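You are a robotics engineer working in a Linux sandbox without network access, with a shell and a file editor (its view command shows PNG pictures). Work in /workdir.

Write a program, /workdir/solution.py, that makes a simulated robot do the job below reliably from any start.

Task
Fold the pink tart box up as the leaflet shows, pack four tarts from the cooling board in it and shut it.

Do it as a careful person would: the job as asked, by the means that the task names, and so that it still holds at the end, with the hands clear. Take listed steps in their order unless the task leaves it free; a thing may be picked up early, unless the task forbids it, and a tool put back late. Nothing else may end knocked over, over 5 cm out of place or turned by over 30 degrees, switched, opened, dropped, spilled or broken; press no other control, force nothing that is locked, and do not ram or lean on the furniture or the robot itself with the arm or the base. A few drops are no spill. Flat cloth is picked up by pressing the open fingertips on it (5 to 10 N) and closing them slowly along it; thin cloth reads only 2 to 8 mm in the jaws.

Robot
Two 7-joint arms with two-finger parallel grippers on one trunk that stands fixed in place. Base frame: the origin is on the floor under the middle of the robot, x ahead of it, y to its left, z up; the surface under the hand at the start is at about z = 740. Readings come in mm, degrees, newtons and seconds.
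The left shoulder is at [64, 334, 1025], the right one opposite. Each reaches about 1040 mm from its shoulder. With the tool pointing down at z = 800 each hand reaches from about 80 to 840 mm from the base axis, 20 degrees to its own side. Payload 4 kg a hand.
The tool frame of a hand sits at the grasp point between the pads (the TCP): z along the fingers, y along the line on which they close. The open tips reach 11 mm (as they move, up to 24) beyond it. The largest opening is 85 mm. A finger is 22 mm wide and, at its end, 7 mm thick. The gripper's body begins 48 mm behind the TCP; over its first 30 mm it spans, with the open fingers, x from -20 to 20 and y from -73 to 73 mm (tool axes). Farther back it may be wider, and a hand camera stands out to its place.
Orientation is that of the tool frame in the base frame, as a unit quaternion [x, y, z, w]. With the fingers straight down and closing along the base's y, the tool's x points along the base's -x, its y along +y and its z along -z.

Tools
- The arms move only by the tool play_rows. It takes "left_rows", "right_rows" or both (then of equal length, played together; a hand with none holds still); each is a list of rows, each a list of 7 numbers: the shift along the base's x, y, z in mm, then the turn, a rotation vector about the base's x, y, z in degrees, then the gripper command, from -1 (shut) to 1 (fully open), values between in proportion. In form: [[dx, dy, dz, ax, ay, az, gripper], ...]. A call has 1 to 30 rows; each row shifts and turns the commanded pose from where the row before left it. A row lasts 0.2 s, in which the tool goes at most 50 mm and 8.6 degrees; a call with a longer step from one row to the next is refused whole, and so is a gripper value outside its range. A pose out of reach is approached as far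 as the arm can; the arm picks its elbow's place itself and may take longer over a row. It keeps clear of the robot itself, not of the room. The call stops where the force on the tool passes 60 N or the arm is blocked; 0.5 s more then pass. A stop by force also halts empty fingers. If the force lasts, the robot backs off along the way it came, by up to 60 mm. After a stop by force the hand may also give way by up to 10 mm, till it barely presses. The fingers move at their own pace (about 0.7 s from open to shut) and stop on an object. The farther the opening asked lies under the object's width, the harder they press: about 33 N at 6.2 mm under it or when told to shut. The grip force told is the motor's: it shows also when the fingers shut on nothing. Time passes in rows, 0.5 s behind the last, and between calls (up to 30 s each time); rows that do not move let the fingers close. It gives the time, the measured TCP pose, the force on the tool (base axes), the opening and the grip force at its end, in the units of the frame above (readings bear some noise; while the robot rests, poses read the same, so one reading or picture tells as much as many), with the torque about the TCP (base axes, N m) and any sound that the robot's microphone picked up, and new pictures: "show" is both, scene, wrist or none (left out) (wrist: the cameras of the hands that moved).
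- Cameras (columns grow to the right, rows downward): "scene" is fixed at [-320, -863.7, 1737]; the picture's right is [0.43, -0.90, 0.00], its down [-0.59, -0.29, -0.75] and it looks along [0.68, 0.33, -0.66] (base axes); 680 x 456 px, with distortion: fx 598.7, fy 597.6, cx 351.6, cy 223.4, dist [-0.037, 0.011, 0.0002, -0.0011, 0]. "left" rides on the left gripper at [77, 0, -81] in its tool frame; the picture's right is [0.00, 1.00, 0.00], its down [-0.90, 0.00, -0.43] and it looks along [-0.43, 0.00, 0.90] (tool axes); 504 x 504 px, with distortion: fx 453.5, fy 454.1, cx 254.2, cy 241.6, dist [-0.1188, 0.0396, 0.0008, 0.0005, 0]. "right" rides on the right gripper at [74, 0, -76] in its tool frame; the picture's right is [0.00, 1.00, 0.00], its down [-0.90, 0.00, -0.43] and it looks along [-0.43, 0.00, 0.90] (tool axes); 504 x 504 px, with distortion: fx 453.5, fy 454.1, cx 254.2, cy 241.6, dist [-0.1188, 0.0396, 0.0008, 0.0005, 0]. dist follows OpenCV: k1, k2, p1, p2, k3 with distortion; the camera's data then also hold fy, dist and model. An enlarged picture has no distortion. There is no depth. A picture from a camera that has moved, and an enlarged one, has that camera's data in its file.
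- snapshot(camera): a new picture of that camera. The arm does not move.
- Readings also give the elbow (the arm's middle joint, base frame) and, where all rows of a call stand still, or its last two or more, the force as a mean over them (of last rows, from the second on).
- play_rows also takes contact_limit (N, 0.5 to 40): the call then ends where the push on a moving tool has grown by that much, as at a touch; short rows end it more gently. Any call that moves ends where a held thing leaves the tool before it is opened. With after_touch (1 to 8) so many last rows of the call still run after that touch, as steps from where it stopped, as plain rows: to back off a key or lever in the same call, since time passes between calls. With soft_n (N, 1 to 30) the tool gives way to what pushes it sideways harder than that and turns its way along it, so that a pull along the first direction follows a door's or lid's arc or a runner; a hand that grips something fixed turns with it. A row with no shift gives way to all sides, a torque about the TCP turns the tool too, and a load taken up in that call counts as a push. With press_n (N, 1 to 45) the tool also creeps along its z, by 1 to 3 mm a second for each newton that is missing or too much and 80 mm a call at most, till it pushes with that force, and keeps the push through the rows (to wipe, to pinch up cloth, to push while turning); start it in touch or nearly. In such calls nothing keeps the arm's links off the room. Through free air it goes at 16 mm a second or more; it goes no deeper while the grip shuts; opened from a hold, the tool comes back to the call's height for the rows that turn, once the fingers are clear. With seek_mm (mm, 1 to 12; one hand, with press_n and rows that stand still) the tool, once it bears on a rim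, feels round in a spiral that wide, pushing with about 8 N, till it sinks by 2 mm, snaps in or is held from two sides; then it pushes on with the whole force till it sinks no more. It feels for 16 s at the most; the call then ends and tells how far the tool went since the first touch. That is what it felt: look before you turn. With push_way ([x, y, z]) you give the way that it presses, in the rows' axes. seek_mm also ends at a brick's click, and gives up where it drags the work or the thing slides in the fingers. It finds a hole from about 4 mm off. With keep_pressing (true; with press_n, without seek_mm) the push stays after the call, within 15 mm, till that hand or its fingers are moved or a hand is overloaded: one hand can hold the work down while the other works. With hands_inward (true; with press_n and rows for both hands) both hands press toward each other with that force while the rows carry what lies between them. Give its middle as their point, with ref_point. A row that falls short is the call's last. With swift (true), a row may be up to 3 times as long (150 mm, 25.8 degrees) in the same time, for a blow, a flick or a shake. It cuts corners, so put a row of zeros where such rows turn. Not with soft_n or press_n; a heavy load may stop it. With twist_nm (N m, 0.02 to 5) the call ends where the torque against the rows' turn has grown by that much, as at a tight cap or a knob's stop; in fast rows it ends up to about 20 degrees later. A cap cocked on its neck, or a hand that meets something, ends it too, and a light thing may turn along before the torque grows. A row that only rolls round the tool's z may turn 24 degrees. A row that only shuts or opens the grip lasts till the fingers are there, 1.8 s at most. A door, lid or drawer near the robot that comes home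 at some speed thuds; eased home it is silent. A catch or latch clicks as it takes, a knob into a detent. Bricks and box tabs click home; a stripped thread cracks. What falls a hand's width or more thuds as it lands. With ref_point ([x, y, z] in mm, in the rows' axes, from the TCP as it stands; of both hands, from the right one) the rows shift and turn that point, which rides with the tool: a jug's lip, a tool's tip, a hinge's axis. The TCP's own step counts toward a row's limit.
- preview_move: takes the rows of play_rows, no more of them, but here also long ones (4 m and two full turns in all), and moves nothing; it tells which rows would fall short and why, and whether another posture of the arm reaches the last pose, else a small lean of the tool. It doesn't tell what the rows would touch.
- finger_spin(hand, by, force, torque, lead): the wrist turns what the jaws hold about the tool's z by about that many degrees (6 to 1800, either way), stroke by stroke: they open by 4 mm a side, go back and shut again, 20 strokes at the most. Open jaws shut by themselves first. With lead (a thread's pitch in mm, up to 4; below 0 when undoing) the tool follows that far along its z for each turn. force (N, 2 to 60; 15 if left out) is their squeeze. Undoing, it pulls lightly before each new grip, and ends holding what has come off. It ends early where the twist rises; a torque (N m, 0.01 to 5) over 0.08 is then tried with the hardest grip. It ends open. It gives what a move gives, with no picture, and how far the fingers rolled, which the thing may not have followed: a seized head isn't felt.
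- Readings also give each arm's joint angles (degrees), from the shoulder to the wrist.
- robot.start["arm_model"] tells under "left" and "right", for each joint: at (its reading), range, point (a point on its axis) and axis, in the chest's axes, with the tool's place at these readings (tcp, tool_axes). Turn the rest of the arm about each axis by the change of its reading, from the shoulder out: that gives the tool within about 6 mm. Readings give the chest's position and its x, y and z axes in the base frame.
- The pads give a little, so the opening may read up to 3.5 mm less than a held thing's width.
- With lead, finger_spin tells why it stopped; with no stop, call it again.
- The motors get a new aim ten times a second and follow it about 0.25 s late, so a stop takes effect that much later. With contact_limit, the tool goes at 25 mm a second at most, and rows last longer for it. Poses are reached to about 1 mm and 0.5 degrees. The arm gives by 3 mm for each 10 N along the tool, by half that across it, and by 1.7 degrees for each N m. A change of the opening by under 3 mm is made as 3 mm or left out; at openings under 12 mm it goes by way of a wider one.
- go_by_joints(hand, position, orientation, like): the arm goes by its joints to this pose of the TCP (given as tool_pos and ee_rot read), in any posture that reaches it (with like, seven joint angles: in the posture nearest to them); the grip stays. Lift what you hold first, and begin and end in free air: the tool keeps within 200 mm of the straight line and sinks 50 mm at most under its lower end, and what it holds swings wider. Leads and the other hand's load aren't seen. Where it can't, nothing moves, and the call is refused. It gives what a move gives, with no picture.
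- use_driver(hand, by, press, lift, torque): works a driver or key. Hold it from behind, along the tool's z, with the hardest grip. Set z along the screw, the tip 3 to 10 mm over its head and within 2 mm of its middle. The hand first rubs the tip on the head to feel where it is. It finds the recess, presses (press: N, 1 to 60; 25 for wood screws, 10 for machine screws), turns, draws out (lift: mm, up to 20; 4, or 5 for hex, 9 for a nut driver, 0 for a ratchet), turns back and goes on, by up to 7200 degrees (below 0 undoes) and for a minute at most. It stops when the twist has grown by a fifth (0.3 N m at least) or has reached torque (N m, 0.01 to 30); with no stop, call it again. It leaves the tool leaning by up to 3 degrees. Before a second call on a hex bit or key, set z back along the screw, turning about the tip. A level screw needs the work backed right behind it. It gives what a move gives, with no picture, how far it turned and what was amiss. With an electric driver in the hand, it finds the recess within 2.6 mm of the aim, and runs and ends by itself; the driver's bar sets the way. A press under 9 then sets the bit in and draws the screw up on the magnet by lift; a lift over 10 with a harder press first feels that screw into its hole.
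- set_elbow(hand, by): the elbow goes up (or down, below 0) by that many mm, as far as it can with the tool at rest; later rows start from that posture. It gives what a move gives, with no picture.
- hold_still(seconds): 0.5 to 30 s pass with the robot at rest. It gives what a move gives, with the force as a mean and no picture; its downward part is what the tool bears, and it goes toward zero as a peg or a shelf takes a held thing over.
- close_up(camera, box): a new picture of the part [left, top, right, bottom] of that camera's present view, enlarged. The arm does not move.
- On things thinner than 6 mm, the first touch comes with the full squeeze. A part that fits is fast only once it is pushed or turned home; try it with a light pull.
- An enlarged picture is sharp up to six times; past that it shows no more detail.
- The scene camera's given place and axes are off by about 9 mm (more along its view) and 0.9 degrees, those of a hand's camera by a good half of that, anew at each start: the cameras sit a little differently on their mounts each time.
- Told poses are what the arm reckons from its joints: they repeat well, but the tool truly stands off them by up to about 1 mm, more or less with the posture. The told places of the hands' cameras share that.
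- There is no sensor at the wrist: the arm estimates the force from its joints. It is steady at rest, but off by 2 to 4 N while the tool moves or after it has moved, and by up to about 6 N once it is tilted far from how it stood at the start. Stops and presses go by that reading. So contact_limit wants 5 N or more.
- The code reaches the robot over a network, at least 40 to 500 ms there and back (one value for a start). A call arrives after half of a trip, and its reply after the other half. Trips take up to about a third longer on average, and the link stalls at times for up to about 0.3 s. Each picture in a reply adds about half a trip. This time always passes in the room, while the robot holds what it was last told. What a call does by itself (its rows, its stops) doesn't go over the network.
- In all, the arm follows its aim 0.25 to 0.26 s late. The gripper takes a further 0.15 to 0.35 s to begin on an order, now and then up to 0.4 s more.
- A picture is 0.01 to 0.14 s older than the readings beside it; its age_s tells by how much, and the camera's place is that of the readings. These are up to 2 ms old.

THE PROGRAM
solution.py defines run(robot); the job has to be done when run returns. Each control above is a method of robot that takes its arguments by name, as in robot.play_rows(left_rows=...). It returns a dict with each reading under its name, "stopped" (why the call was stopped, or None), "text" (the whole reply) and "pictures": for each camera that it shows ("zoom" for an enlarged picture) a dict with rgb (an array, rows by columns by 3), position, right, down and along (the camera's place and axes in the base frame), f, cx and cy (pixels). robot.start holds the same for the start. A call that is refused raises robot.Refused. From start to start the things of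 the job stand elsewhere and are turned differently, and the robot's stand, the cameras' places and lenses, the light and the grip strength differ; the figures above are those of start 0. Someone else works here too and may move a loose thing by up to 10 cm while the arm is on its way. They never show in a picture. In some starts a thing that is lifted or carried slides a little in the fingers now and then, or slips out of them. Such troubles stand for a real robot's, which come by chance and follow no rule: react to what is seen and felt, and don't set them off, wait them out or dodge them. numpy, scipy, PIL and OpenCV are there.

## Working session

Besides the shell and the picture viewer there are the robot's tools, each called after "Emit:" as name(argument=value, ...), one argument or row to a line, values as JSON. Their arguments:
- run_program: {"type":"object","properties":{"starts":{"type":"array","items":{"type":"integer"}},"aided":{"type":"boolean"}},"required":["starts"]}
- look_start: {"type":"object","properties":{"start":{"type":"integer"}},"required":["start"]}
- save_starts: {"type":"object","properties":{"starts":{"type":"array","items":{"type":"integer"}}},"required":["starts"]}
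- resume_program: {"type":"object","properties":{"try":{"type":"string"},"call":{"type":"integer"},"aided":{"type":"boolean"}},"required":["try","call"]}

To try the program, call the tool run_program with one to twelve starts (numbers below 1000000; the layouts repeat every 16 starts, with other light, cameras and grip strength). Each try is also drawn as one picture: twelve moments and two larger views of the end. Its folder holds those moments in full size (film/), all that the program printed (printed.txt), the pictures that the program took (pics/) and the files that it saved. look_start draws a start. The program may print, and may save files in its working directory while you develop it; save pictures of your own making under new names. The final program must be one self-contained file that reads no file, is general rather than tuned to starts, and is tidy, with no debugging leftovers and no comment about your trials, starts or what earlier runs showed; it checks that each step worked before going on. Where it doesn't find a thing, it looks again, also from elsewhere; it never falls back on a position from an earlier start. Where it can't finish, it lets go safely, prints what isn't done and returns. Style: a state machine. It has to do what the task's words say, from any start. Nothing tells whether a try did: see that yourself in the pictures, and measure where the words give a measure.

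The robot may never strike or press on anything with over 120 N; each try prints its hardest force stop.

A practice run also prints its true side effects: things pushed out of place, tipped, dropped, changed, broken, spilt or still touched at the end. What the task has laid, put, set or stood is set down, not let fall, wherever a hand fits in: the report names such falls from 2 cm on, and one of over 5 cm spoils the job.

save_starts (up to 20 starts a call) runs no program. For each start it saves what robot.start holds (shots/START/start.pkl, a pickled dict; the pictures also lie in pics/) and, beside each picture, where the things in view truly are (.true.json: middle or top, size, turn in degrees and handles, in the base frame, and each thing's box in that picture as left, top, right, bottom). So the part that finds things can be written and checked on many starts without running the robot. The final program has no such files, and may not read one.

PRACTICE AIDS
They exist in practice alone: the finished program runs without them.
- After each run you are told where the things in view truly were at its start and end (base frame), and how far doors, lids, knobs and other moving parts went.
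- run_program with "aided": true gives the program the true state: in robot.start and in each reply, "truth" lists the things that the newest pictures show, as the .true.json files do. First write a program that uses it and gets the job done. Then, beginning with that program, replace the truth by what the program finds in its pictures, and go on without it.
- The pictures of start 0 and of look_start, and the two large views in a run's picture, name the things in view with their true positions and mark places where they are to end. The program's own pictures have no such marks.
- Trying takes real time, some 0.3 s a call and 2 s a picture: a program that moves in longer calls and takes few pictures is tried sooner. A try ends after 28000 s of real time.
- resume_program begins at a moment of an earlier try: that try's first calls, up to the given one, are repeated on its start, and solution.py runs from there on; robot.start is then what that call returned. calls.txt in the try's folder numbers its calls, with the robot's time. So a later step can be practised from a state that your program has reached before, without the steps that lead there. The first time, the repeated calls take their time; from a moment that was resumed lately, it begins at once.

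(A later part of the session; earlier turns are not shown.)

```bash
cd /workdir && cat src/b_sight.py src/d_push.py
```

```text
class Card:
    """The blank as hinged slabs: pink on both faces and not pink on the cut edges."""

    CELL, CORNER, SHAPE = 0.25, vec(-130, -185), (2040, 1040)

    def __init__(self):
        self.labels = np.zeros(self.SHAPE, np.uint8)
        rows = []
        for index, panel in enumerate(PANELS.values()):
            cells = np.round((panel.outline - self.CORNER) / self.CELL - 0.5).astype(np.int32)
            cv2.fillPoly(self.labels, [cells], index + 1)
            for a, b in zip(panel.outline, np.roll(panel.outline, -1, 0)):
                count = int(np.linalg.norm(b - a) / 4.5)
                rows += [(index, *(a + (b - a) * (k + 0.5) / count), z, *unit(b - a), 0)
                         for k in range(count) for z in (0, CARD)]
        rows = np.array(rows)
        self.owner, self.points, self.tangents = rows[:, 0].astype(int), rows[:, 1:4], rows[:, 4:]

    @staticmethod
    def placements(state):
        """Turn and shift that take each panel from the flat blank to its place."""
        placed = {}
        for name, panel in PANELS.items():
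            if panel.parent is None:
                placed[name] = turn(UP * state['yaw']), vec(state['x'], state['y'], state['z'])
            else:
                axes, shift = placed[panel.parent]
                fold = turn(vec(panel.out[1], -panel.out[0], 0) * state[name])
                placed[name] = axes @ fold, shift + axes @ (panel.hinge - fold @ panel.hinge)
        return tuple(np.array(part) for part in zip(*placed.values()))

    def edge_points(self, placements, chosen):
        axes, shifts = (part[self.owner[chosen]] for part in placements)
        return (np.einsum('nij,nj->ni', axes, self.points[chosen]) + shifts,
                np.einsum('nij,nj->ni', axes, self.tangents[chosen]))

    def label_at(self, points):
        cells = np.clip((points[:, :2] - self.CORNER) / self.CELL, 0, vec(*self.SHAPE[::-1]) - 1)
        return self.labels[cells[:, 1].astype(int), cells[:, 0].astype(int)]

    def cast(self, placements, eye, targets):
        """Whether each ray from the eye meets pink first, and how far off it meets card."""
        rays = targets - eye
        rays /= np.linalg.norm(rays, axis=1, keepdims=True)
        pink, depth = np.zeros(len(rays), bool), np.full(len(rays), np.inf)
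        for label, (axes, shift) in enumerate(zip(*placements), 1):
            start, way = (eye - shift) @ axes, rays @ axes
            near = CARD if start[2] > CARD / 2 else 0.0
            entered = None
            for z in np.linspace(near, CARD - near, 4):
                along = (z - start[2]) / np.where(np.abs(way[:, 2]) < 1e-6, 1e-6, way[:, 2])
                found = self.label_at(start + way * along[:, None])
                entered = found > 0 if entered is None else entered
                hit = (found == label) & (along > 0) & (along < depth)
                pink[hit], depth[hit] = entered[hit], along[hit]
        return pink, depth

    def contours(self, placements, view, chosen):
        """Those of the chosen edge points that part pink from the rest in a view: their indices,
        their pixels and the picture directions that point out of the pink."""
        points, tangents = self.edge_points(placements, chosen)
        sight = points - view.eye
        across = np.cross(tangents, sight)
        across *= 0.8 / (np.linalg.norm(across, axis=1, keepdims=True) + 1e-9)
        pink, depth = (part.reshape(2, -1) for part in self.cast(
            placements, view.eye, np.vstack([points - across, points + across])))
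        pixels = view.project(points)
        keep = ((pink[0] != pink[1]) & (view.sample(view.clear, pixels) > 0.99)
                & (depth.min(0) > np.linalg.norm(sight, axis=1) - 8))
        ahead = view.project(points + tangents) - pixels
        normals = ahead[:, ::-1] * (1, -1) / (np.linalg.norm(ahead, axis=1, keepdims=True) + 1e-9)
        side = ((view.project(points + across) - pixels) * normals).sum(1)
        normals *= (np.sign(side) * np.where(pink[0], 1, -1))[:, None]
        return chosen[keep], pixels[keep], normals[keep]


# --------------------------------------------------------------------------------- seeing

OFF_PICTURE = -9999.0


class View:
    """One picture, its camera and how pink each pixel is."""

    def __init__(self, camera, picture, hidden=()):
        self.camera, self.picture = camera, picture
        self.told_axes = np.array([picture[key] for key in ('right', 'down', 'along')], float).T
        self.eye, self.axes = vec(*picture['position']), self.told_axes
        self.rgb = cv2.GaussianBlur(np.asarray(picture['rgb'], np.float32), (0, 0), 0.7)
        red, green, blue = cv2.split(self.rgb)
        total = red + green + blue + 30
        tint = (red + blue - 2 * green) / total
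        counts, steps = np.histogram(tint[total > 150], 24, (-0.06, 0.045))
        neutral = float(steps[np.convolve(counts, (1, 2, 1), 'same').argmax()] + 0.002)
        self.pinkness = (tint - neutral) * total
        self.pink = np.clip((tint - neutral - 0.02) / 0.05, 0, 1)
        self.clear = np.zeros(total.shape, np.float32)
        self.clear[4:-4, 4:-4] = 1
        for corners in hidden:
            pixels = self.project(corners, 25)
            if (pixels != OFF_PICTURE).all():
                cv2.fillConvexPoly(self.clear, cv2.convexHull(np.round(pixels).astype(np.int32)), 0)
        self.evidence = (2 * self.pink - 1) * self.clear

    def mount(self, state):
        """Take in the camera's offsets from its told place."""
        offsets = [state.get((self.camera, k), 0) for k in range(6)]
        self.eye = self.picture['position'] + self.told_axes @ offsets[:3]
        self.axes = self.told_axes @ turn(offsets[3:])

    def project(self, points, widest=1.0):
        local = (points - self.eye) @ self.axes
        flat = local[..., :2] / np.maximum(local[..., 2:], 1e-3)
        x, y = flat[..., 0], flat[..., 1]
        k1, k2, p1, p2, k3 = self.picture.get('dist', np.zeros(5))
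        r2 = np.minimum(x * x + y * y, 1.0)
        scale = 1 + r2 * (k1 + r2 * (k2 + r2 * k3))
        u = x * scale + 2 * p1 * x * y + p2 * (r2 + 2 * x * x)
        v = y * scale + 2 * p2 * x * y + p1 * (r2 + 2 * y * y)
        pixels = np.stack([self.picture['f'] * u + self.picture['cx'],
                           self.picture.get('fy', self.picture['f']) * v + self.picture['cy']], -1)
        return np.where((x * x + y * y < widest)[..., None], pixels, OFF_PICTURE)

    @staticmethod
    def sample(image, pixels):
        """The image's values at these pixels, zero outside it."""
        if pixels.size == 0:
            return np.zeros(pixels.shape[:-1] + image.shape[2:])
        grid = pixels.astype(np.float32)
        values = cv2.remap(image, grid if grid.ndim == 3 else grid[None], None, cv2.INTER_LINEAR)
        return values if grid.ndim == 3 else values[0]


def level_grid(frame, xs, ys, z=0.0):
    """Base frame points of a level grid; its rows run along the frame's x."""
    x, y = np.meshgrid(xs, ys)
    return frame.to_base(np.stack([x, y, np.full(x.shape, float(z))], -1))


class Sight:
    """What is known of the box's place, its fold angles and the cameras' mounts. Each entry of
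    unsure gives ranges of angles for hinges that have to be searched for together."""

    def __init__(self, table_height):
        self.card = Card()
        self.state = {'x': 0.0, 'y': 0.0, 'z': table_height, 'yaw': 0.0,
                      **{name: 0.0 for name in HINGES}}
        self.unsure = ()

    @property
    def box(self):
        return Frame([self.state[key] for key in 'xyz'], self.state['yaw'])

    def measure(self, view, reach, panels=tuple(PANELS)):
        """Pair the model's contours with the steps in pinkness up to reach pixels away."""
        view.mount(self.state)
        wanted = np.array([name in panels for name in PANELS])[self.card.owner]
        chosen, pixels, normals = self.card.contours(
            Card.placements(self.state), view, np.flatnonzero(wanted))
        offsets = np.arange(-reach - 1.5, reach + 1.6, 0.5)
        line = pixels[:, None] + normals[:, None] * offsets[:, None]
        amount, share = view.sample(view.pinkness, line), view.sample(view.pink, line)
        drop, offsets = amount[:, :-4] - amount[:, 4:], offsets[2:-2]
        merit = ((share[:, :-4] - share[:, 4:] + drop / 60)
                 * np.exp(-0.5 * (offsets / (0.8 * reach)) ** 2))
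        best = offsets[merit.argmax(1)][:, None]
        weights = np.maximum(drop, 0) ** 2 * (np.abs(offsets - best) <= 1.5) + 1e-9
        shift = (weights * offsets).sum(1) / weights.sum(1)
        found = merit.max(1, initial=0) > 0.3
        return chosen[found], (pixels + normals * shift[:, None])[found], normals[found], len(found)

    def misfit(self, state, views, pairs):
        placements, parts = Card.placements(state), []
        for view, (chosen, pixels, normals, _) in zip(views, pairs):
            view.mount(state)
            points = self.card.edge_points(placements, chosen)[0]
            parts.append(((view.project(points) - pixels) * normals).sum(1))
        return np.concatenate(parts)

    def fit(self, views, spreads, reaches=(10, 6, 3, 2)):
        """Adjust the named parts of the state, each held to its present value by its spread.
        Returns for each view the share of the model's contour that is found in place."""
        names = list(spreads)
        prior = np.array([self.state.setdefault(name, 0.0) for name in names])
        stiffness = np.array([spreads[name] for name in names], float) ** -2
        for reach in reaches:
            pairs = [self.measure(view, reach) for view in views]
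            errors = self.misfit(self.state, views, pairs)
            slopes = np.stack([
                self.misfit({**self.state, name: self.state[name] + 0.01}, views, pairs) - errors
                for name in names], 1) / 0.01
            now, step = np.array([self.state[name] for name in names]), np.zeros(len(names))
            for _ in range(6):
                weighted = slopes.T * 0.2 / (1 + ((errors + slopes @ step) * 4 / reach) ** 2)
                step = np.linalg.solve(weighted @ slopes + np.diag(stiffness),
                                       stiffness * (prior - now) - weighted @ errors)
            self.state.update(zip(names, now + step))
        return [float((np.abs(self.misfit(self.state, [view], [pair])) < 1.5).sum()
                      / max(pair[3], 40)) for view, pair in zip(views, pairs)]

    def cover(self, view):
        """By how many pixels the pink outweighs the rest within the model's outline."""
        inside = np.zeros(view.clear.shape, np.uint8)
        for panel, axes, shift in zip(PANELS.values(), *Card.placements(self.state)):
            pixels = view.project(panel.outline @ axes.T[:2] + axes[:, 2] * CARD / 2 + shift, 25)
            if (pixels != OFF_PICTURE).all():
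                cv2.fillPoly(inside, [np.round(pixels).astype(np.int32)], 1)
        return float(view.evidence[inside > 0].sum())

    def scan(self, view, ranges):
        """Set these hinges to the angles, out of their ranges, that explain the picture best."""
        panels, expected = carried_by(ranges), tuple(self.state[name] for name in ranges)

        def merit(angles):
            self.state.update(zip(ranges, angles))
            pair = self.measure(view, 3, panels)
            close = np.exp(-0.5 * (self.misfit(self.state, [view], [pair]) / 2.5) ** 2).sum()
            return close - 0.4 * pair[3] + self.cover(view) / 150

        choices = [expected, *itertools.product(*ranges.values())]
        self.state.update(zip(ranges, max(choices, key=merit)))

    def locate(self, views, radius, turns):
        """Search round the present place for where the model's pink shape matches the pictures.
        Returns the share of that shape that was seen to match."""
        cell, box = 4.0, self.box
        near, wide = (np.arange(-count, count + 1) * cell for count in (92, 92 + int(radius / cell)))
        evidence, seen = 0, 0
        for view in views:
            view.mount(self.state)
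            pixels = view.project(level_grid(box, wide, wide, CARD))
            evidence += view.sample(view.evidence, pixels)
            seen += view.sample(view.clear, pixels)
        evidence = (evidence / np.maximum(seen, 1)).astype(np.float32)
        targets = level_grid(box, near, near, CARD).reshape(-1, 3)
        shape = self.card.cast(Card.placements(self.state), views[0].eye, targets)[0]
        shape = shape.reshape(len(near), -1).astype(np.float32)
        template = 2 * shape - cv2.dilate(shape, np.ones((15, 15)))
        results = []
        for angle in turns:
            turned = cv2.warpAffine(
                template, cv2.getRotationMatrix2D((92, 92), -float(angle), 1), template.shape)
            _, score, _, (i, j) = cv2.minMaxLoc(cv2.matchTemplate(evidence, turned, cv2.TM_CCORR))
            results.append((score, wide[i + 92], wide[j + 92], angle))
        score, x, y, angle = max(results)
        self.state['x'], self.state['y'], _ = box.to_base((x, y, 0))
        self.state['yaw'] = wrap(box.yaw + angle)
        return score / np.abs(template).sum()

    def track(self, view):
        """Bring the state up to a new picture, searching for the unsure hinges and, if the box is
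        not where it was, ever more widely for its place. Returns whether it was recognised."""
        place, before, results = {'x': 8, 'y': 8, 'yaw': 4}, dict(self.state), []
        for search in ('here', 'near', 'far'):
            self.state.update(before)
            if search == 'far':
                self.locate([view], 130, range(-40, 41, 3))
            if search != 'here':
                self.fit([view], place, (20, 12, 6, 3))
            for ranges in self.unsure:
                self.scan(view, ranges)
            folded = {name: 3 for name in HINGES if abs(self.state[name]) > 2}
            self.fit([view], {**place, **folded}, (8, 5, 3, 2))
            share = self.fit([view], place, (2,))[0]
            results.append((share - 0.03 * len(results), dict(self.state)))
            if share > 0.75:
                break
        self.share, state = max(results, key=lambda result: result[0])
        self.state.update(state if self.share > 0.4 else before)
        return self.share > 0.4


def colours(view, pixels):
    """Log brightness and two hues at these pixels."""
    red, green, blue = np.moveaxis(view.sample(view.rgb, pixels), -1, 0)
    total = red + green + blue + 30
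    return np.dstack([np.log(total), (red - green) / total, (green - blue) / total])


class Table:
    """The table's near edge and the free room on it, from several views of the flat blank.

    Only what lies in the table's plane stays in place from view to view. The frame has its origin
    on the edge and its x axis pointing off the table.
    """

    CELL = 2.0
    SPAN = np.arange(-500, 500.1, CELL)

    def __init__(self, sight, views):
        middle = sight.box.to_base((0, 55, 0))
        self.ground = Frame(middle, bearing(-middle))
        grid = level_grid(self.ground, self.SPAN, self.SPAN)
        card = sight.card.label_at(sight.box.from_base(grid).reshape(-1, 3)).reshape(grid.shape[:2])
        away = cv2.distanceTransform((card == 0).astype(np.uint8), cv2.DIST_L2, 5) * self.CELL
        pictures, valid = [], []
        for view in views:
            view.mount(sight.state)
            pixels = view.project(grid)
            pictures.append(colours(view, pixels))
            valid.append(cv2.erode(view.sample(view.clear, pixels), np.ones((5, 5))) > 0.99)
        pictures, valid = np.array(pictures), np.array(valid) & (away > 7)
        beside = valid & (away < 30)
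        pictures -= np.median(pictures[beside], 0)
        hue = np.linalg.norm(pictures[..., 1:], axis=-1)
        plain = np.exp(-(hue / 0.035) ** 2 - (pictures[..., 0] / 0.45) ** 2)
        plain = np.where(valid, plain, 0).sum(0) / np.maximum(valid.sum(0), 1)
        self.frame = self.find_edge(pictures, valid, plain)
        coloured = np.where(valid, hue > 0.06, True).all(0) & valid.any(0)
        coloured &= self.frame.from_base(grid)[..., 0] < -5
        coloured = cv2.morphologyEx(coloured.astype(np.uint8), cv2.MORPH_OPEN, np.ones((4, 4)))
        self.room = np.minimum(cv2.distanceTransform(1 - coloured, cv2.DIST_L2, 5) * self.CELL, 500)

    def find_edge(self, pictures, valid, plain):
        pictures = [cv2.GaussianBlur(picture * (1, 4, 4), (0, 0), 1.0) for picture in pictures]
        down, right = np.array([np.gradient(picture, axis=(0, 1)) for picture in pictures]).swapaxes(0, 1)
        steps = np.sqrt((down ** 2 + right ** 2).sum(-1))
        steps = np.where(valid, steps, np.inf).min(0)
        rows, columns = np.nonzero((valid.sum(0) >= 2) & (steps > 0.015))
        twice = ((right + 1j * down) ** 2).sum(-1)[:, rows, columns]
        facing = np.angle((twice / (np.abs(twice) + 1e-4) * valid[:, rows, columns]).sum(0)) / 2
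        inner = np.stack([columns - 5 * np.cos(facing), rows - 5 * np.sin(facing)], 1)
        strength = np.tanh(steps[rows, columns] / 0.06) * View.sample(plain.astype(np.float32), inner)
        points = np.stack([self.SPAN[columns], self.SPAN[rows]], 1)
        lines = []
        for angle in np.arange(-65, 65, 0.5):
            offsets = points @ cos_sin(angle)
            weights = strength * np.cos(facing - np.radians(angle)) ** 16 * (offsets > 15)
            votes = np.convolve(np.bincount(np.abs(offsets / 2).astype(int), weights, 3), (1, 2, 1), 'same')
            near = weights * steps[rows, columns] * (np.abs(offsets - 2 * votes.argmax() - 1) < 5)
            lines.append((votes.max(), angle, near))
        self.support, angle, weights = max(lines, key=lambda line: line[0], default=(0, 0, 0))
        if self.support < 60:
            raise Failure("the table's edge was not found")
        centre = np.average(points, 0, weights)
        normal = np.linalg.eigh(np.cov(points.T, aweights=weights))[1][:, 0]
        normal *= np.sign(normal @ cos_sin(angle))
        return Frame(self.ground.to_base((*centre, 0)), self.ground.yaw + bearing(normal))

    def room_at(self, points):
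        """Distance from points of the table's frame to the nearest thing on the table."""
        local = self.ground.from_base(self.frame.to_base(points))[..., :2]
        cells = np.clip(np.round((local - self.SPAN[0]) / self.CELL), 0, len(self.SPAN) - 1)
        return self.room[cells[..., 1].astype(int), cells[..., 0].astype(int)]


def find_tarts(view, centre, radius, cell=1.5):
    """Tarts, as (merit, middle of the top), whose tops lie at the height of centre and round it.
    A tart is a golden rim round red jam round a golden star."""
    span = np.arange(-radius - 30, radius + 30, cell)
    grid = level_grid(Frame(centre), span, span)
    pixels = view.project(grid)
    hues, clear = colours(view, pixels), view.sample(view.clear, pixels)
    red = np.clip((hues[..., 1] - hues[..., 2] - 0.14) / 0.1, 0, 1)
    gold = np.clip((hues[..., 2] - 0.07) / 0.06, 0, 1) * np.clip(hues[..., 1] / 0.05, 0, 1)
    offsets = np.arange(-int(32 / cell), int(32 / cell) + 1) * cell
    distance = np.hypot(*np.meshgrid(offsets, offsets))

    def ring(image, inner, outer):
        kernel = np.clip(np.minimum(distance - inner, outer - distance) / cell + 0.5, 0, 1)
        kernel /= kernel.sum()
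        return (cv2.filter2D(image * clear, -1, kernel)
                / np.maximum(cv2.filter2D(clear, -1, kernel), 0.7)).clip(0)

    merit = (ring(red, 14, 21) * ring(gold, 22.5, 25.5) * ring(gold, -1, 6)) ** (1 / 3)
    tarts = []
    while merit.max() > 0.45:
        top = grid[np.unravel_index(merit.argmax(), merit.shape)]
        apart = np.linalg.norm(grid - top, axis=-1)
        weights = np.maximum(merit - 0.9 * merit.max(), 0) * (apart < 10)
        tarts.append((merit.max(), (grid * weights[..., None]).sum((0, 1)) / weights.sum()))
        merit[apart < 40] = 0
    return tarts


# --------------------------------------------------------------------------------- pushing

OVERHANG_EDGE = 40.0
Push = namedtuple('Push', 'start direction length axes result')


class Pusher:
    """Plans fingertip pushes that bring the box to where its right side overhangs the table.

    Places are (x, y, yaw in radians) of the box's friction centre in the table's frame. The
    fingertip is taken to stick to the card, and the table's friction to resist turning as if it
    acted at the radius of gyration.
    """

    CENTRE, GYRATION = 55j, 135.0
    RUN_UP, STEP, STEPS = 12.0, 3.0, 40

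    def __init__(self, sight, table, arm):
        self.table, self.arm = table, arm
        middle = table.frame.from_base(sight.box.to_base((0, self.CENTRE.imag, 0)))
        self.place = complex(*middle[:2]), np.radians(wrap(sight.box.yaw - table.frame.yaw))
        points = sight.card.edge_points(Card.placements(sight.state), np.arange(len(sight.card.owner)))[0]
        hull = cv2.convexHull(sight.box.from_base(points)[:, :2].astype(np.float32))[:, 0]
        hull = hull[:, 0] + 1j * hull[:, 1] - self.CENTRE
        run = np.r_[0, np.cumsum(np.abs(np.roll(hull, -1) - hull))]
        self.rim = np.interp(np.arange(0, run[-1], 30), run, np.r_[hull, hull[0]])
        self.handles = self.list_handles(sight.state)
        self.goal = self.choose_goal(complex(*table.frame.from_base(arm.other_shoulder)[:2]))

    def choose_goal(self, shoulder):
        """A place along the edge with room round the box, not too near the other arm's shoulder."""
        shifts = np.arange(-150, 151, 5)
        middles = (self.place[0].imag + shifts) * 1j - OVERHANG_EDGE
        room = np.minimum(self.room(middles[:, None] + self.rim).min(1), 25)
        distance = np.minimum(np.abs(middles - self.CENTRE - shoulder), 570)
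        return middles[(room + 0.5 * distance - 0.1 * np.abs(shifts)).argmax()].imag

    @staticmethod
    def list_handles(state):
        """Where the box can be pushed as it is folded now: point, inward direction and height."""
        handles = []
        for side, sign in (('left', -1), ('right', 1)):
            if state[side + ' side'] < 20:
                handles += [(sign * 119 + 1j * y, -sign, 0) for y in (-100, -55, -15, 20, 55, 95)]
            else:
                x = 78 + 44 * max(cos_sin(state[side + ' side'])[0], 0)
                handles += [(sign * x + 1j * y, -sign, 44) for y in (-60, -20, 20, 60)]
            if state['back wall'] < 10:
                flat = state[side + ' wing'] < 20
                handles += [(sign * (107 if flat else 74) + 1j * y, -sign, 0 if flat else 35)
                            for y in (185, 242)]
        if state['front wall'] < 10:
            handles += [(x - 175j, 1j, 0) for x in (-42, 42)] + [(-172.5j, 1j, 0)]
        elif state['inner wall'] > 70:
            handles += [(x - 83j, 1j, 44) for x in (-50, 0, 50)]
        if state['back wall'] < 10 and state['flap'] < 20:
            handles += [(x + 313j, -1j, 0) for x in (-35, 35)]
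        return handles

    def room(self, points):
        return self.table.room_at(np.stack([points.real, points.imag, 0 * points.real], -1))

    def miss(self, middle, yaw):
        astray = np.maximum(np.abs(middle.imag - self.goal) - 8, 0)
        return np.sqrt((middle.real + OVERHANG_EDGE) ** 2 + (160 * yaw) ** 2 + (0.7 * astray) ** 2)

    def outcomes(self, middle, yaw, points, normals, directions, step):
        """Places after each step of each push from each place, and which of them are safe."""
        spin = np.exp(1j * yaw)[:, None]
        way, first = directions * spin, middle[:, None] + self.rim * spin
        landing = middle[:, None] + points * spin - way * (self.RUN_UP + 11)
        safe = self.room(landing) > np.where(points.imag > 80, 70, 17)
        first_room = self.room(first).min(1)[:, None] - 1.5
        deepest = np.minimum(first.real.min(1), -190)[:, None] - 12
        middle, yaw, start = middle[:, None], yaw[:, None], yaw[:, None]
        track = []
        for pushed in np.arange(step, self.STEP * self.STEPS + 1, step):
            least_room = np.minimum(first_room, 5 + 0.2 * pushed)
            lever = points * np.exp(1j * yaw)
            inertia, moment = self.GYRATION ** 2 + np.abs(lever) ** 2, lever.conj() * way
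            slide = (self.GYRATION ** 2 * way + moment.real * lever) / inertia
            middle, yaw = middle + slide * step, yaw + moment.imag / inertia * step
            rim = middle[..., None] + self.rim * np.exp(1j * yaw)[..., None]
            safe = (safe & (np.abs(np.angle(slide / normals / np.exp(1j * yaw))) < np.radians(40))
                    & (np.abs(yaw - start) < np.radians(25)) & (rim.real.min(-1) > deepest)
                    & ((middle.real < -25) | (slide.real < 0)) & (self.room(rim).min(-1) > least_room)
                    & ((landing.real < -20) | ((middle + lever).real > 18)))
            track.append((middle, yaw, safe))
        return (np.stack(part, -1) for part in zip(*track))

    def tool_for(self, point, direction):
        """Axes with which the arm can make this push, or None. Behind the box the tool leans
        forward, to keep the camera off what stands there."""
        ends = [vec(spot.real, spot.imag, 0) for spot in (point - 25 * direction, point + 40 * direction)]
        ahead = np.degrees(np.angle(direction))
        trailing = abs(wrap(ahead - self.arm.homeward(self.table.frame, ends[0]))) < 90
        for tilt in (0, 15, 25, 35)[int(direction.real > 0.5):3 + int(trailing)]:
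            axes = tool(tilt, ahead, ahead + 180 * trailing)
            poses = [Pose(end - lowest_point(axes) + UP * z, axes) for end in ends for z in (0, 60)]
            if self.arm.strain(self.table.frame, poses) == 0:
                return axes
        return None

    def plan(self):
        """The first of the two pushes that together come nearest to the goal."""
        middle, yaw = self.place
        spin, options = np.exp(1j * yaw), []
        for (point, normal, height), slant in itertools.product(self.handles, (-25, 0, 25)):
            point, direction = point - self.CENTRE, normal * np.exp(1j * np.radians(slant))
            axes = self.tool_for(middle + point * spin, direction * spin)
            if axes is not None:
                options.append((point, normal, direction, height, axes, abs(slant)))
        if not options:
            raise Failure('the box is out of reach')
        *pushes, heights, tools, slants = (np.array(part) for part in zip(*options))
        middles, yaws, safe = (part[0] for part in self.outcomes(
            np.array([middle]), np.array([yaw]), *pushes, self.STEP))
        misses = np.where(safe, self.miss(middles, yaws), np.inf)
        costs = misses.copy()
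        which, when = np.nonzero(safe & (np.arange(self.STEPS) % 4 == 3))
        if len(which):
            *places, fine = self.outcomes(middles[which, when], yaws[which, when], *pushes, 2 * self.STEP)
            later = np.where(fine, self.miss(*places), np.inf).min((1, 2))
            costs[which, when] = np.minimum(costs[which, when], later + 4 + 0.12 * misses[which, when])
        costs += 0.03 * slants[:, None]
        best, steps = np.unravel_index(costs.argmin(), costs.shape)
        if not safe[best, steps]:
            raise Failure('no push is free')
        point, _, direction, height, axes, _ = options[best]
        slant = np.angle(direction / options[best][1])
        front = 11 * (axes[2, 2] < -0.999) + max(height, 2) * np.hypot(*axes[:2, 2]) / -axes[2, 2]
        start = middle + (point - direction * (self.RUN_UP + front + 8 * abs(np.tan(slant)))) * spin
        origin = middles[best, steps] - self.CENTRE * np.exp(1j * yaws[best, steps])
        return Push(vec(start.real, start.imag, 0), heading(np.degrees(np.angle(direction * spin))),
                    self.RUN_UP + (steps + 1) * self.STEP, axes,
                    (vec(origin.real, origin.imag, 0), np.degrees(yaws[best, steps])))
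```

```bash
cd /workdir && cat devrun.py lg.py ed.py dv.py drv.py
```

```text
import sys,pickle,time,traceback,json
sys.path.insert(0,'/workdir')
import dv
from core import *
import core,clear
TN={'flap':'lid flap','left wing':'left lid wing','right wing':'right lid wing'}
SH={'front wall':'FW','wall top':'WT','inner wall':'IW','back wall':'BW','lid':'LID','flap':'FL','left side':'LS','right side':'RS','left back ear':'LBE','right back ear':'RBE','left front ear':'LFE','right front ear':'RFE','left wing':'LW','right wing':'RW'}
SPLIT=set()
class Done(BaseException): pass
class Proxy:
    def __init__(s,robot,n=0,start=None):
        s.r=robot;s.n=n;s.Refused=robot.Refused;s.start={**(start or {}),**robot.start};s.truth={};s.tarts=[];s.job=None
        s.f=open('log.txt','a');s.take(robot.start);s.clock=s.start['clock']
    def take(s,r):
        for t in r.get('truth') or []: s.truth[t['name']]=t
        ts=[t for t in r.get('truth') or [] if t['name']=='tart']
        if ts: s.tarts=ts
    def log(s,*a):
        print(*a,file=s.f,flush=True)
    def tbox(s):
        t=s.truth.get('pink tart box')
        return t and Frame((*t['centre'][:2],740),t['yaw'])
    def tang(s,n): return s.truth.get('pink tart box '+TN.get(n,n),{}).get('now')
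    def angles(s):
        return ' '.join(f'{SH[n]}{s.tang(n):.0f}' for n in HINGES if s.tang(n) is not None and abs(s.tang(n))>1.5)
    def __getattr__(s,name):
        def call(**k):
            fr=sys._getframe(1);names=[]
            while fr and len(names)<3:
                if fr.f_code.co_filename.endswith('core.py') and fr.f_code.co_name not in('move','note','step','run','picture'): names.append(f'{fr.f_code.co_name}:{fr.f_lineno}')
                fr=fr.f_back
            if name=='play_rows' and len(k)==1 and names[0].split(':')[0] in SPLIT and len(next(iter(k.values())))>4:
                (key,rows),=k.items()
                for i in range(0,len(rows),2):
                    r=call(**{key:rows[i:i+2]});s.job.readings.update(r)
                    if r['stopped']: break
                return r
            t0=time.time()
            try: r=getattr(s.r,name)(**k)
            except s.Refused as e:
                s.log('REFUSED',name,names,e);raise
            t1=time.process_time();s.n+=1;s.take(r);s.clock=r.get('clock',s.clock)
            line=f'{s.n} t{s.clock:.0f} {"<".join(names)}'
            if name=='snapshot': line+=' snap '+k['camera']
            B=s.job.box
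            if name=='preview_move':
                if 'fall short' in r['text']: s.log(line,'PREVIEW',r['text'][:230].replace('\n',' '))
                return r
            for h in('left','right'):
                if h+'_rows' in k or k.get('hand')==h or (name=='hold_still' and np.linalg.norm(r[h+'_force'])>5):
                    p=vec(*r[h+'_tool_pos']);R=Rotation.from_quat(r[h+'_ee_rot']).as_matrix()
                    line+=f' {h[0].upper()}{len(k.get(h+"_rows",[]))} tip{np.round(B.from_base(p+R[:,2]*tip_length(min(r[h+"_width"],85))),1).tolist()} F{np.round(vec(*r[h+"_force"])@B.axes,1).tolist()} w{r[h+"_width"]} j7={"/".join("%.0f"%a for a in r[h+"_joint angles"])},el{r[h+"_elbow"][2]-740:.0f}'
            T=s.tbox()
            if T: line+=f' | box{np.round(B.from_base(T.origin)[:2],1).tolist()} {wrap(T.yaw-B.yaw):.1f} {s.angles()}'
            if name=='play_rows': line+=''.join(' ~'+x for x in clear.report(s.start,s.job.readings,r,k))
            if r.get('stopped'): line+=' STOP '+r['stopped'][:160]
            line+=''.join(' !'+l[:220] for l in r.get('text','').splitlines() if 'heard' in l or 'out of reach' in l)
            s.log(line)
            return r
        return call
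class Dev(Job):
    stop_at=None;quiet=False
    def errs(s):
        p=s.robot;T=p.tbox()
        if not T: return ' '.join(f'{SH[n]}{s.state[n]:.0f}' for n in HINGES if abs(s.state[n])>1.5)
        return f'err{np.round(s.box.from_base(T.origin),1).tolist()} {wrap(T.yaw-s.box.yaw):.1f} '+' '.join(f'{SH[n]}{s.state[n]:.0f}/{p.tang(n) if p.tang(n) is None else round(p.tang(n))}' for n in HINGES if abs(s.state[n]-(p.tang(n) or 0))>2.5)
    def picture(s,camera):
        v=super().picture(camera)
        p=s.robot
        pickle.dump(dict(camera=camera,picture=v.picture,hidden=[c for a in (s.left,s.right) for c in a.outline(whole=a.side!=camera)],state=dict(s.state),truth=dict(p.truth),tarts=p.tarts),open(f'view_{p.n:04d}.pkl','wb'))
        return v
    def __init__(s,robot):
        super().__init__(robot);inner=s.sight.track
        def track(view):
            scans=s.sight.unsure
            pickle.dump((dict(s.state),scans),open(f'scan_{robot.n:04d}.pkl','wb'))
            t=time.process_time();ok=inner(view)
            s.robot.log('   track',ok,f'{s.sight.share:.2f} {time.process_time()-t:.1f}s',s.errs(),'| est',' '.join(f'{SH[n]}{s.state[n]:.0f}' for r in scans for n in r))
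            return ok
        s.sight.track=track
    def dump(s,state):
        d={k:v for k,v in s.__dict__.items() if k not in('robot','left','right','readings','sight','carrier')}
        d['arms']={a.side:{k:v for k,v in a.__dict__.items() if k not in('robot','readings')} for a in(s.left,s.right)}
        d['unsure']=s.sight.unsure;d['carrier']=s.carrier and s.carrier.side;d['readings']={k:v for k,v in s.readings.items() if k!='pictures'};d['next']=state;d['truth']=s.robot.truth
        pickle.dump(d,open(f'state_{s.robot.n:04d}.pkl','wb'))
    def load(s,d):
        d=dict(d)
        for side,a in d.pop('arms').items(): getattr(s,side).__dict__.update(a)
        s.state.update(d.pop('state'));s.sight.unsure=d.pop('unsure',());c=d.pop('carrier');s.carrier=c and getattr(s,c);d.pop('readings');s.robot.truth={**d.pop('truth'),**s.robot.truth}
        n=d.pop('next');s.__dict__.update({k:v for k,v in d.items() if k not in('stop_at','quiet')});return n
    def step(s,state):
        s.dump(state)
        edge='' if s.table is None else f'edge {s.edge_at(-130):.0f},{s.edge_at(130):.0f}'
        line=f'== c{s.robot.n} t{s.robot.clock:.0f} {state} {s.errs()} {edge} | {s.robot.angles()}'
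        s.robot.log(line)
        if not s.quiet: print(line[3:])
        if state==s.stop_at: raise Done
        try: return super().step(state)
        except Failure as e:
            s.robot.log('FAILURE',state,e)
            if s.quiet: print(f'c{s.robot.n}',end=' ')
            raise
def go(robot,resume=None,stop_at=None,state=None,quiet=False,patch=None):
    if resume:
        import glob
        d=pickle.load(open(glob.glob(f'/workdir/runs/{resume[0]}*/state_{resume[1]:04d}.pkl')[0],'rb'))
        p=Proxy(robot,resume[1],d['readings']);j=Dev(p);first=j.load(d)
    else:
        p=Proxy(robot);j=Dev(p);first='find_box'
    p.job=j;j.stop_at=stop_at;j.quiet=quiet
    if patch: patch(j)
    t=time.time()
    try: j.run(state or first)
    except Done: pass
    except Exception: print(traceback.format_exc()[-900:])
    print(f'end c{p.n} t{p.clock:.0f} real {time.time()-t:.0f}s',j.errs(),'|',p.angles())
import sys,glob,re
run=sys.argv[1];a=int(sys.argv[2]) if len(sys.argv)>2 else 0;b=int(sys.argv[3]) if len(sys.argv)>3 else 9999
full=len(sys.argv)>4
last={};n=0
for l in open(glob.glob(f'/workdir/runs/{run}*/log.txt')[0]):
    l=l.rstrip().replace(', ',',')
    m=re.match(r'(?:== c)?(\d+) ',l)
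    if m: n=int(m.group(1))
    if '| ' in l and 'track' not in l:
        h,t=l.split('| ',1) if l.count('| ') else (l,'')
        toks=t.split(' ');out=[]
        for k in toks:
            m2=re.fullmatch(r'([A-Z]{2,3})(-?\d+)',k)
            if m2:
                if last.get(m2.group(1))!=m2.group(2): out.append(k)
                last[m2.group(1)]=m2.group(2)
            else: out.append(k)
        l=h+'|'+' '.join(out)
    l=re.sub(r'^(\d+) t\d+ ([^ <]+)(<[^ <]+)?(<[^ ]+)?',lambda m:m.group(1)+' '+m.group(2)+(m.group(3) or '').split(':')[0],l)
    l=re.sub(r' j7=\S+','',l) if not full else l
    if a<=n<=b and (full or not('snap' in l or ('travel' in l and 'STOP' not in l and '!' not in l and '~' not in l))): print(l[:300 if '~' in l or '!' in l or 'PREV' in l else 190])
class Ed:
    def __init__(s,f): s.f='/workdir/src/'+f; s.s=open(s.f).read()
    def __enter__(s): return s
    def __exit__(s,t,*a):
        if t is None: open(s.f,'w').write(s.s)
    def rep(s,a,b):
        assert a in s.s,a
        s.s=s.s.replace(a,b)
    def between(s,a,b,new):
        i=s.s.index(a);j=s.s.index(b,i+1) if b else len(s.s)
        s.s=s.s[:i]+new+s.s[j:]
import glob,pickle,sys,json
src=''.join(open(f).read() for f in sorted(glob.glob('/workdir/src/[a-z]_*.py')))
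open('/workdir/core.py','w').write(src)
from core import *
np.set_printoptions(precision=2,suppress=True,linewidth=180)
def overlay(sight,view,scale=2):
    view.mount(sight.state)
    im=cv2.resize(np.asarray(view.picture['rgb'])[...,::-1],None,fx=scale,fy=scale,interpolation=cv2.INTER_CUBIC).copy()
    im[cv2.resize(view.clear,None,fx=scale,fy=scale)<0.5]//=2
    c,px,n=sight.card.contours(Card.placements(sight.state),view,np.arange(len(sight.card.owner)))
    for p in px: cv2.circle(im,tuple(np.round(((p+0.5)*scale-0.5)*8).astype(int)),10,(0,255,0),-1,cv2.LINE_AA,3)
    return im
def tile(ims,n,f='/workdir/v/s.png'):
    h=max(i.shape[0] for i in ims);w=max(i.shape[1] for i in ims)
    out=np.zeros((h*((len(ims)+n-1)//n),w*n,3),np.uint8)
    for k,i in enumerate(ims): out[k//n*h:k//n*h+i.shape[0],k%n*w:k%n*w+i.shape[1]]=i
    cv2.imwrite(f,out)
TN={'flap':'lid flap','left wing':'left lid wing','right wing':'right lid wing'}
def load(run,n):
    d=pickle.load(open(glob.glob(f'/workdir/runs/{run}*/view_{n:04d}.pkl')[0],'rb'))
    s=Sight(740);s.state.update(d['state']);v=View(d['camera'],d['picture'],d['hidden']);v.mount(s.state)
    t={n:d['truth'].get('pink tart box '+TN.get(n,n),{}).get('now',s.state[n]) for n in HINGES}
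    b=d['truth'].get('pink tart box')
    if b: t.update(x=b['centre'][0],y=b['centre'][1],yaw=b['yaw'])
    return s,v,t,d
import sys;sys.path.insert(0,'/workdir')
from devrun import go
def run(robot): go(robot,quiet=True)
```

```bash
cd /workdir && python lg.py 056_start14 440 475; echo; python lg.py 056_start15 490 522
```

```text
440 lift_elbow:789<travel R0 tip[-39.2,149.9,258.4] F[0.9,1.2,-0.4] w85.2 |box[-0.7,1.3] 0.4 !right hand out of reach,approached as far as the arm can: row 1
442 shut_lid:1653 R3 tip[-35.8,294.7,2.3] F[1.5,-0.9,-0.8] w0.0 |box[0.0,2.1] -0.6
443 shut_lid:1654 R15 tip[-35.3,117.5,174.5] F[1.5,1.8,-2.0] w0.0 |box[0.0,2.1] -0.6 LID2
444 shut_lid:1655 R16 tip[-35.7,4.4,114.8] F[1.2,0.6,0.3] w0.0 |box[0.0,2.1] -0.6 LID49
445 shut_lid:1656 L5 tip[78.1,-77.2,66.8] F[-0.8,1.3,-0.1] w24.4 |box[0.0,2.1] -0.6 FW89 IW97
446 shut_lid:1657 R3 tip[-35.4,-8.6,93.5] F[1.4,1.3,0.6] w0.0 |box[-0.7,1.3] 0.4 LID62
447 lift_elbow:789<travel L0 tip[77.7,-77.2,66.5] F[-1.2,0.9,0.0] w24.4 |box[-0.7,1.3] 0.4 !left hand out of reach,approached as far as the arm can: row 1
449 shut_lid:1662 L2 tip[31.3,-55.3,122.0] F[1.5,-0.0,1.1] w42.4 |box[119.1,65.0] 64.4 !heard: thud,thud,thud
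450 shut_lid:1663 L2 tip[26.3,-55.3,113.8] F[-0.6,1.7,0.2] w42.4 |box[119.1,65.0] 64.4
451 shut_lid:1666 R5 tip[-34.7,134.1,124.0] F[1.6,-1.1,-1.2] w0.0 |box[119.1,65.0] 64.4
453 shut_lid:1668 R2 tip[-0.5,114.6,25.0] F[1.4,-0.2,-0.7] w85.2 |box[119.1,65.0] 64.4
454 shut_lid:1669 R3 tip[-0.2,95.0,24.6] F[1.4,0.1,-2.0] w85.2 |box[119.1,65.0] 64.4
455 shut_lid:1670 L7 tip[26.0,-36.0,96.0] F[-0.4,1.0,0.8] w42.4 |box[119.1,65.0] 64.4
456 shut_lid:1671 L9 tip[25.9,-46.6,60.2] F[0.3,0.7,0.8] w42.4 |box[119.1,65.0] 64.4
457 shut_lid:1672 L7 tip[25.9,-43.5,69.7] F[-0.7,0.1,-0.2] w42.4 |box[119.1,65.0] 64.4
458 shut_lid:1675 L4 tip[25.6,-44.9,61.8] F[-0.3,1.3,0.2] w42.4 |box[119.1,65.0] 64.4
459 shut_lid:1675 L4 tip[25.7,-44.5,54.6] F[0.0,0.6,1.3] w42.4 |box[119.1,65.0] 64.4
460 wait:648<shut_lid |box[119.1,65.0] 64.4
461 rise:798<shut_lid L2 tip[26.1,-45.4,91.5] F[-0.8,1.2,0.0] w42.4 |box[119.1,65.0] 64.4
462 shut_lid:1678 R5 tip[-0.6,120.4,195.0] F[2.0,0.6,-2.5] w85.2 |box[119.1,65.0] 64.4
== c462 t781 stow_box err[119.1,65.0,0.8] 64.4 BW88/46 LID91/31 FL86/58 edge 52,41 |
464 rise:798<look L2 tip[26.1,-44.9,112.3] F[-0.5,0.8,-0.9] w42.4 |box[119.1,65.0] 64.4
465 lift_elbow:789<travel L0 tip[25.9,-45.2,112.1] F[-0.0,0.8,0.6] w42.4 |box[119.1,65.0] 64.4 !left hand out of reach,approached as far as the arm can: row 1
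   track False 0.28 21.4s err[119.1,65.0,0.8] 64.4 BW88/46 LID91/31 FL86/58 | est BW88 LID91
   track False 0.01 21.4s err[119.1,65.0,0.8] 64.4 BW88/46 LID91/31 FL86/58 | est BW88 LID91
470 lift_elbow:789<travel L0 tip[123.9,69.9,194.0] F[0.3,1.5,-0.5] w85.2 |box[119.1,65.0] 64.4 !left hand out of reach,approached as far as the arm can: row 1
   track False 0.02 21.1s err[119.1,65.0,0.8] 64.4 BW88/46 LID91/31 FL86/58 | est BW88 LID91
FAILURE stow_box the box was not recognised
== c473 t857 place_box err[119.1,65.0,0.8] 64.4 BW88/46 LID91/31 FL86/58 edge 52,41 |

491 shut_lid:1653 R3 tip[-35.0,294.7,1.9] F[2.2,2.0,8.3] w0.0 |box[-0.4,0.6] -0.6 WT81
492 shut_lid:1654 R15 tip[-35.2,121.4,173.2] F[0.4,0.9,-2.8] w0.0 |box[-0.4,0.6] -0.6 WT82
493 shut_lid:1655 R16 tip[-35.5,4.4,114.1] F[2.2,0.9,-0.8] w0.0 |box[-0.4,0.6] -0.6 WT81 LID49
494 shut_lid:1656 L5 tip[78.1,-77.8,66.6] F[-4.8,-1.6,0.0] w23.6 |box[-0.4,0.6] -0.6 FW89 IW98
495 shut_lid:1657 R3 tip[-35.3,-8.3,92.1] F[0.9,0.4,0.0] w0.0 |box[-0.4,0.6] 0.4 LID63
496 lift_elbow:789<travel L0 tip[77.8,-77.7,66.4] F[-5.6,-1.4,0.5] w23.6 |box[-0.4,0.6] 0.4 LID62 !left hand out of reach,approached as far as the arm can: row 1
498 shut_lid:1662 L2 tip[32.0,-54.3,121.1] F[-2.6,-0.9,1.4] w41.6 |box[192.7,-70.8] 167.4 !heard: thud,thud,thud
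499 shut_lid:1663 L2 tip[26.4,-54.9,113.3] F[-3.1,0.1,1.7] w41.6 |box[192.7,-70.8] 167.4
500 shut_lid:1666 R5 tip[-34.9,132.5,122.3] F[1.7,1.3,-0.7] w0.0 |box[192.7,-70.8] 167.4
502 shut_lid:1668 R2 tip[-0.4,114.9,25.2] F[1.6,-0.4,-0.4] w85.2 |box[192.7,-70.8] 167.4
503 shut_lid:1669 R3 tip[-0.1,95.3,25.0] F[1.3,2.1,-0.7] w85.2 |box[192.7,-70.8] 167.4
504 shut_lid:1670 L7 tip[26.1,-36.4,96.0] F[-2.9,-0.2,1.1] w41.6 |box[192.7,-70.8] 167.4
505 shut_lid:1671 L9 tip[25.9,-45.6,60.2] F[-3.0,0.5,1.1] w41.6 |box[192.7,-70.8] 167.4
506 shut_lid:1672 L7 tip[26.1,-43.7,69.4] F[-3.8,-1.3,-0.1] w41.6 |box[192.7,-70.8] 167.4
507 shut_lid:1675 L4 tip[25.5,-44.9,61.7] F[-3.3,-0.3,2.0] w41.6 |box[192.7,-70.8] 167.4
508 shut_lid:1675 L4 tip[25.4,-44.9,54.3] F[-4.1,-0.6,2.2] w41.6 |box[192.7,-70.8] 167.4
509 wait:648<shut_lid |box[192.7,-70.8] 167.4
510 rise:798<shut_lid L2 tip[26.3,-45.6,91.8] F[-3.3,-0.5,0.3] w41.6 |box[192.7,-70.8] 167.4
511 shut_lid:1678 R5 tip[0.3,120.6,195.3] F[2.0,1.2,-1.9] w85.2 |box[192.7,-70.8] 167.4
== c511 t1124 stow_box err[192.7,-70.8,0.9] 167.4 BW88/48 LID91/31 FL86/65 edge 35,42 |
513 rise:798<look L2 tip[26.5,-45.5,111.8] F[-2.8,0.2,0.5] w41.6 |box[192.7,-70.8] 167.4
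514 lift_elbow:789<travel L0 tip[26.4,-45.0,111.7] F[-3.4,-1.4,0.6] w41.6 |box[192.7,-70.8] 167.4 !left hand out of reach,approached as far as the arm can: row 1
   track False 0.02 17.9s err[192.7,-70.8,0.9] 167.4 BW88/48 LID91/31 FL86/65 | est BW88 LID91
   track False 0.01 18.0s err[192.7,-70.8,0.9] 167.4 BW88/48 LID91/31 FL86/65 | est BW88 LID91
   track False 0.00 18.4s err[192.7,-70.8,0.9] 167.4 BW88/48 LID91/31 FL86/65 | est BW88 LID91
FAILURE stow_box the box was not recognised
== c521 t1195 place_box err[192.7,-70.8,0.9] 167.4 BW88/48 LID91/31 FL86/65 edge 35,42 |
```

```bash
cd /workdir && python lg.py 056_start14 434 449 full | cut -c1-260; echo; python lg.py 053_start0 380 520 full | grep -n -A12 "shut_lid:.* L5" | cut -c1-240 | head -40
```

```text
434 travel:754<look R7 tip[-65.2,0.3,212.3] F[0.8,0.0,-1.3] w85.2 j7=18/30/27/85/-14/69/-36,el649 |box[-0.3,-0.0] 0.4
435 look:1060<check_box snap right |box[-0.3,-0.0] 0.4
   track True 0.91 0.3s err[-0.6,-0.1,0.8] 0.4 FL63/58 | est
== c435 t729 shut_lid err[-0.6,-0.1,0.8] 0.4 FL63/58 edge 52,41 |
436 travel:754<park R5 tip[-39.3,150.6,258.6] F[0.5,0.5,-0.5] w85.2 j7=14/11/30/102/-6/68/-29,el697 |box[-0.6,-0.1] 0.4
438 travel:754<approach L5 tip[37.7,-78.8,87.6] F[0.6,1.9,1.2] w36.4 j7=23/55/-37/108/154/39/-134,el527 |box[-0.6,-0.1] 0.4
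439 shut_lid:1641 L4 tip[36.5,-77.4,37.0] F[0.4,1.1,0.5] w9.6 j7=23/63/-37/108/160/44/-136,el481 |box[-0.7,1.3] 0.4 FW90 IW99
440 lift_elbow:789<travel R0 tip[-39.2,149.9,258.4] F[0.9,1.2,-0.4] w85.2 j7=14/11/30/102/-6/68/-29,el697 |box[-0.7,1.3] 0.4 !right hand out of reach,approached as far as the arm can: row 1
441 travel:754<shut_lid R6 tip[-34.5,296.2,132.4] F[0.9,-0.4,-1.6] w0.0 j7=-45/14/13/129/-33/46/34,el693 |box[0.0,2.1] -0.6
442 shut_lid:1653 R3 tip[-35.8,294.7,2.3] F[1.5,-0.9,-0.8] w0.0 j7=-56/36/-1/135/-59/23/65,el625 |box[0.0,2.1] -0.6
443 shut_lid:1654 R15 tip[-35.3,117.5,174.5] F[1.5,1.8,-2.0] w0.0 j7=-16/12/7/120/-29/44/-4,el696 |box[0.0,2.1] -0.6 LID2
444 shut_lid:1655 R16 tip[-35.7,4.4,114.8] F[1.2,0.6,0.3] w0.0 j7=-5/25/2/114/-32/32/-14,el665 |box[0.0,2.1] -0.6 LID49
445 shut_lid:1656 L5 tip[78.1,-77.2,66.8] F[-0.8,1.3,-0.1] w24.4 j7=21/58/-39/117/159/48/-137,el513 |box[0.0,2.1] -0.6 FW89 IW97
446 shut_lid:1657 R3 tip[-35.4,-8.6,93.5] F[1.4,1.3,0.6] w0.0 j7=-5/29/1/114/-34/28/-13,el654 |box[-0.7,1.3] 0.4 LID62
447 lift_elbow:789<travel L0 tip[77.7,-77.2,66.5] F[-1.2,0.9,0.0] w24.4 j7=34/51/-18/117/170/43/-160,el551 |box[-0.7,1.3] 0.4 !left hand out of reach,approached as far as the arm can: row 1
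448 travel:754<shut_lid L4 tip[61.0,-53.6,163.9] F[-0.9,0.4,-1.3] w42.4 j7=70/38/31/93/136/-23/-146,el615 |box[96.4,50.6] 33.4 BW46 LID31
449 shut_lid:1662 L2 tip[31.3,-55.3,122.0] F[1.5,-0.0,1.1] w42.4 j7=66/44/28/89/132/-21/-143,el585 |box[119.1,65.0] 64.4 !heard: thud,thud,thud

34:411 shut_lid:1572 L5 tip[102.6,-77.8,83.6] F[-0.0,-1.3,-1.6] w24.4 j7=31/58/-43/111/143/53/-130,el512 |box[0.4,0.7] -0.2 WT81 IW98 BW91 LID48
35-412 shut_lid:1573 R3 tip[-35.2,-6.9,92.4] F[0.4,2.7,2.1] w0.0 j7=-16/29/3/114/-37/34/4,el654 |box[0.4,0.7] -0.2 LID62
36-413 travel:728<shut_lid L4 tip[60.4,-53.8,163.6] F[-2.5,-0.3,-3.1] w42.4 j7=34/51/-49/79/74/46/-62,el551 |box[0.4,0.7] -0.2 FW89
37-414 shut_lid:1578 L2 tip[31.8,-54.4,123.0] F[-0.8,-0.4,0.5] w42.4 j7=36/57/-46/74/76/44/-61,el519 |box[0.4,0.7] -0.2
38-415 shut_lid:1579 L2 tip[25.8,-54.4,113.9] F[-0.5,1.1,-0.1] w42.4 j7=36/58/-46/73/76/44/-61,el511 |box[0.4,0.7] -0.2
39-416 shut_lid:1582 R5 tip[-34.7,135.5,123.5] F[0.9,2.3,1.0] w0.0 j7=-34/21/7/119/-34/44/22,el677 |box[0.4,0.7] -0.2 LID61
40-417 travel:728<shut_lid R13 tip[-0.4,139.7,104.6] F[-0.1,1.8,0.0] w84.8 j7=-45/22/-14/126/-19/30/93,el676 |box[0.4,0.7] -0.2
41-418 shut_lid:1584 R2 tip[-0.2,115.3,25.2] F[1.1,1.1,-0.4] w84.8 j7=-42/35/-16/128/-21/14/93,el629 |box[-0.3,1.4] -0.2 LID60
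42-419 shut_lid:1585 R3 tip[-0.0,94.6,25.4] F[-0.2,1.1,1.9] w84.8 j7=-38/35/-16/128/-21/14/91,el629 |box[-0.3,1.4] -0.2 LID61
43-420 shut_lid:1586 L7 tip[25.8,-37.7,96.3] F[0.6,-4.3,2.0] w42.9 j7=37/60/-45/74/77/41/-64,el502 |box[0.4,0.7] -0.2 BW84 LID71 FL99 RBE92
44-421 shut_lid:1587 L9 tip[25.7,-46.8,61.0] F[-2.1,-4.2,1.2] w42.9 j7=26/65/-50/79/77/25/-65,el468 |box[0.4,0.7] -0.2 BW86 LID85 FL105 LBE89 RBE89
45-422 shut_lid:1588 L7 tip[25.4,-44.4,70.5] F[-1.5,-4.2,3.6] w41.6 j7=43/61/-40/72/82/46/-66,el490 |box[-0.3,1.4] -0.2 FL90
46-423 shut_lid:1591 L4 tip[25.4,-44.2,63.1] F[-2.0,0.9,3.4] w41.1 j7=44/62/-39/72/83/45/-68,el487 |box[-0.3,-0.0] -0.2 BW87 LID89 FL89
```

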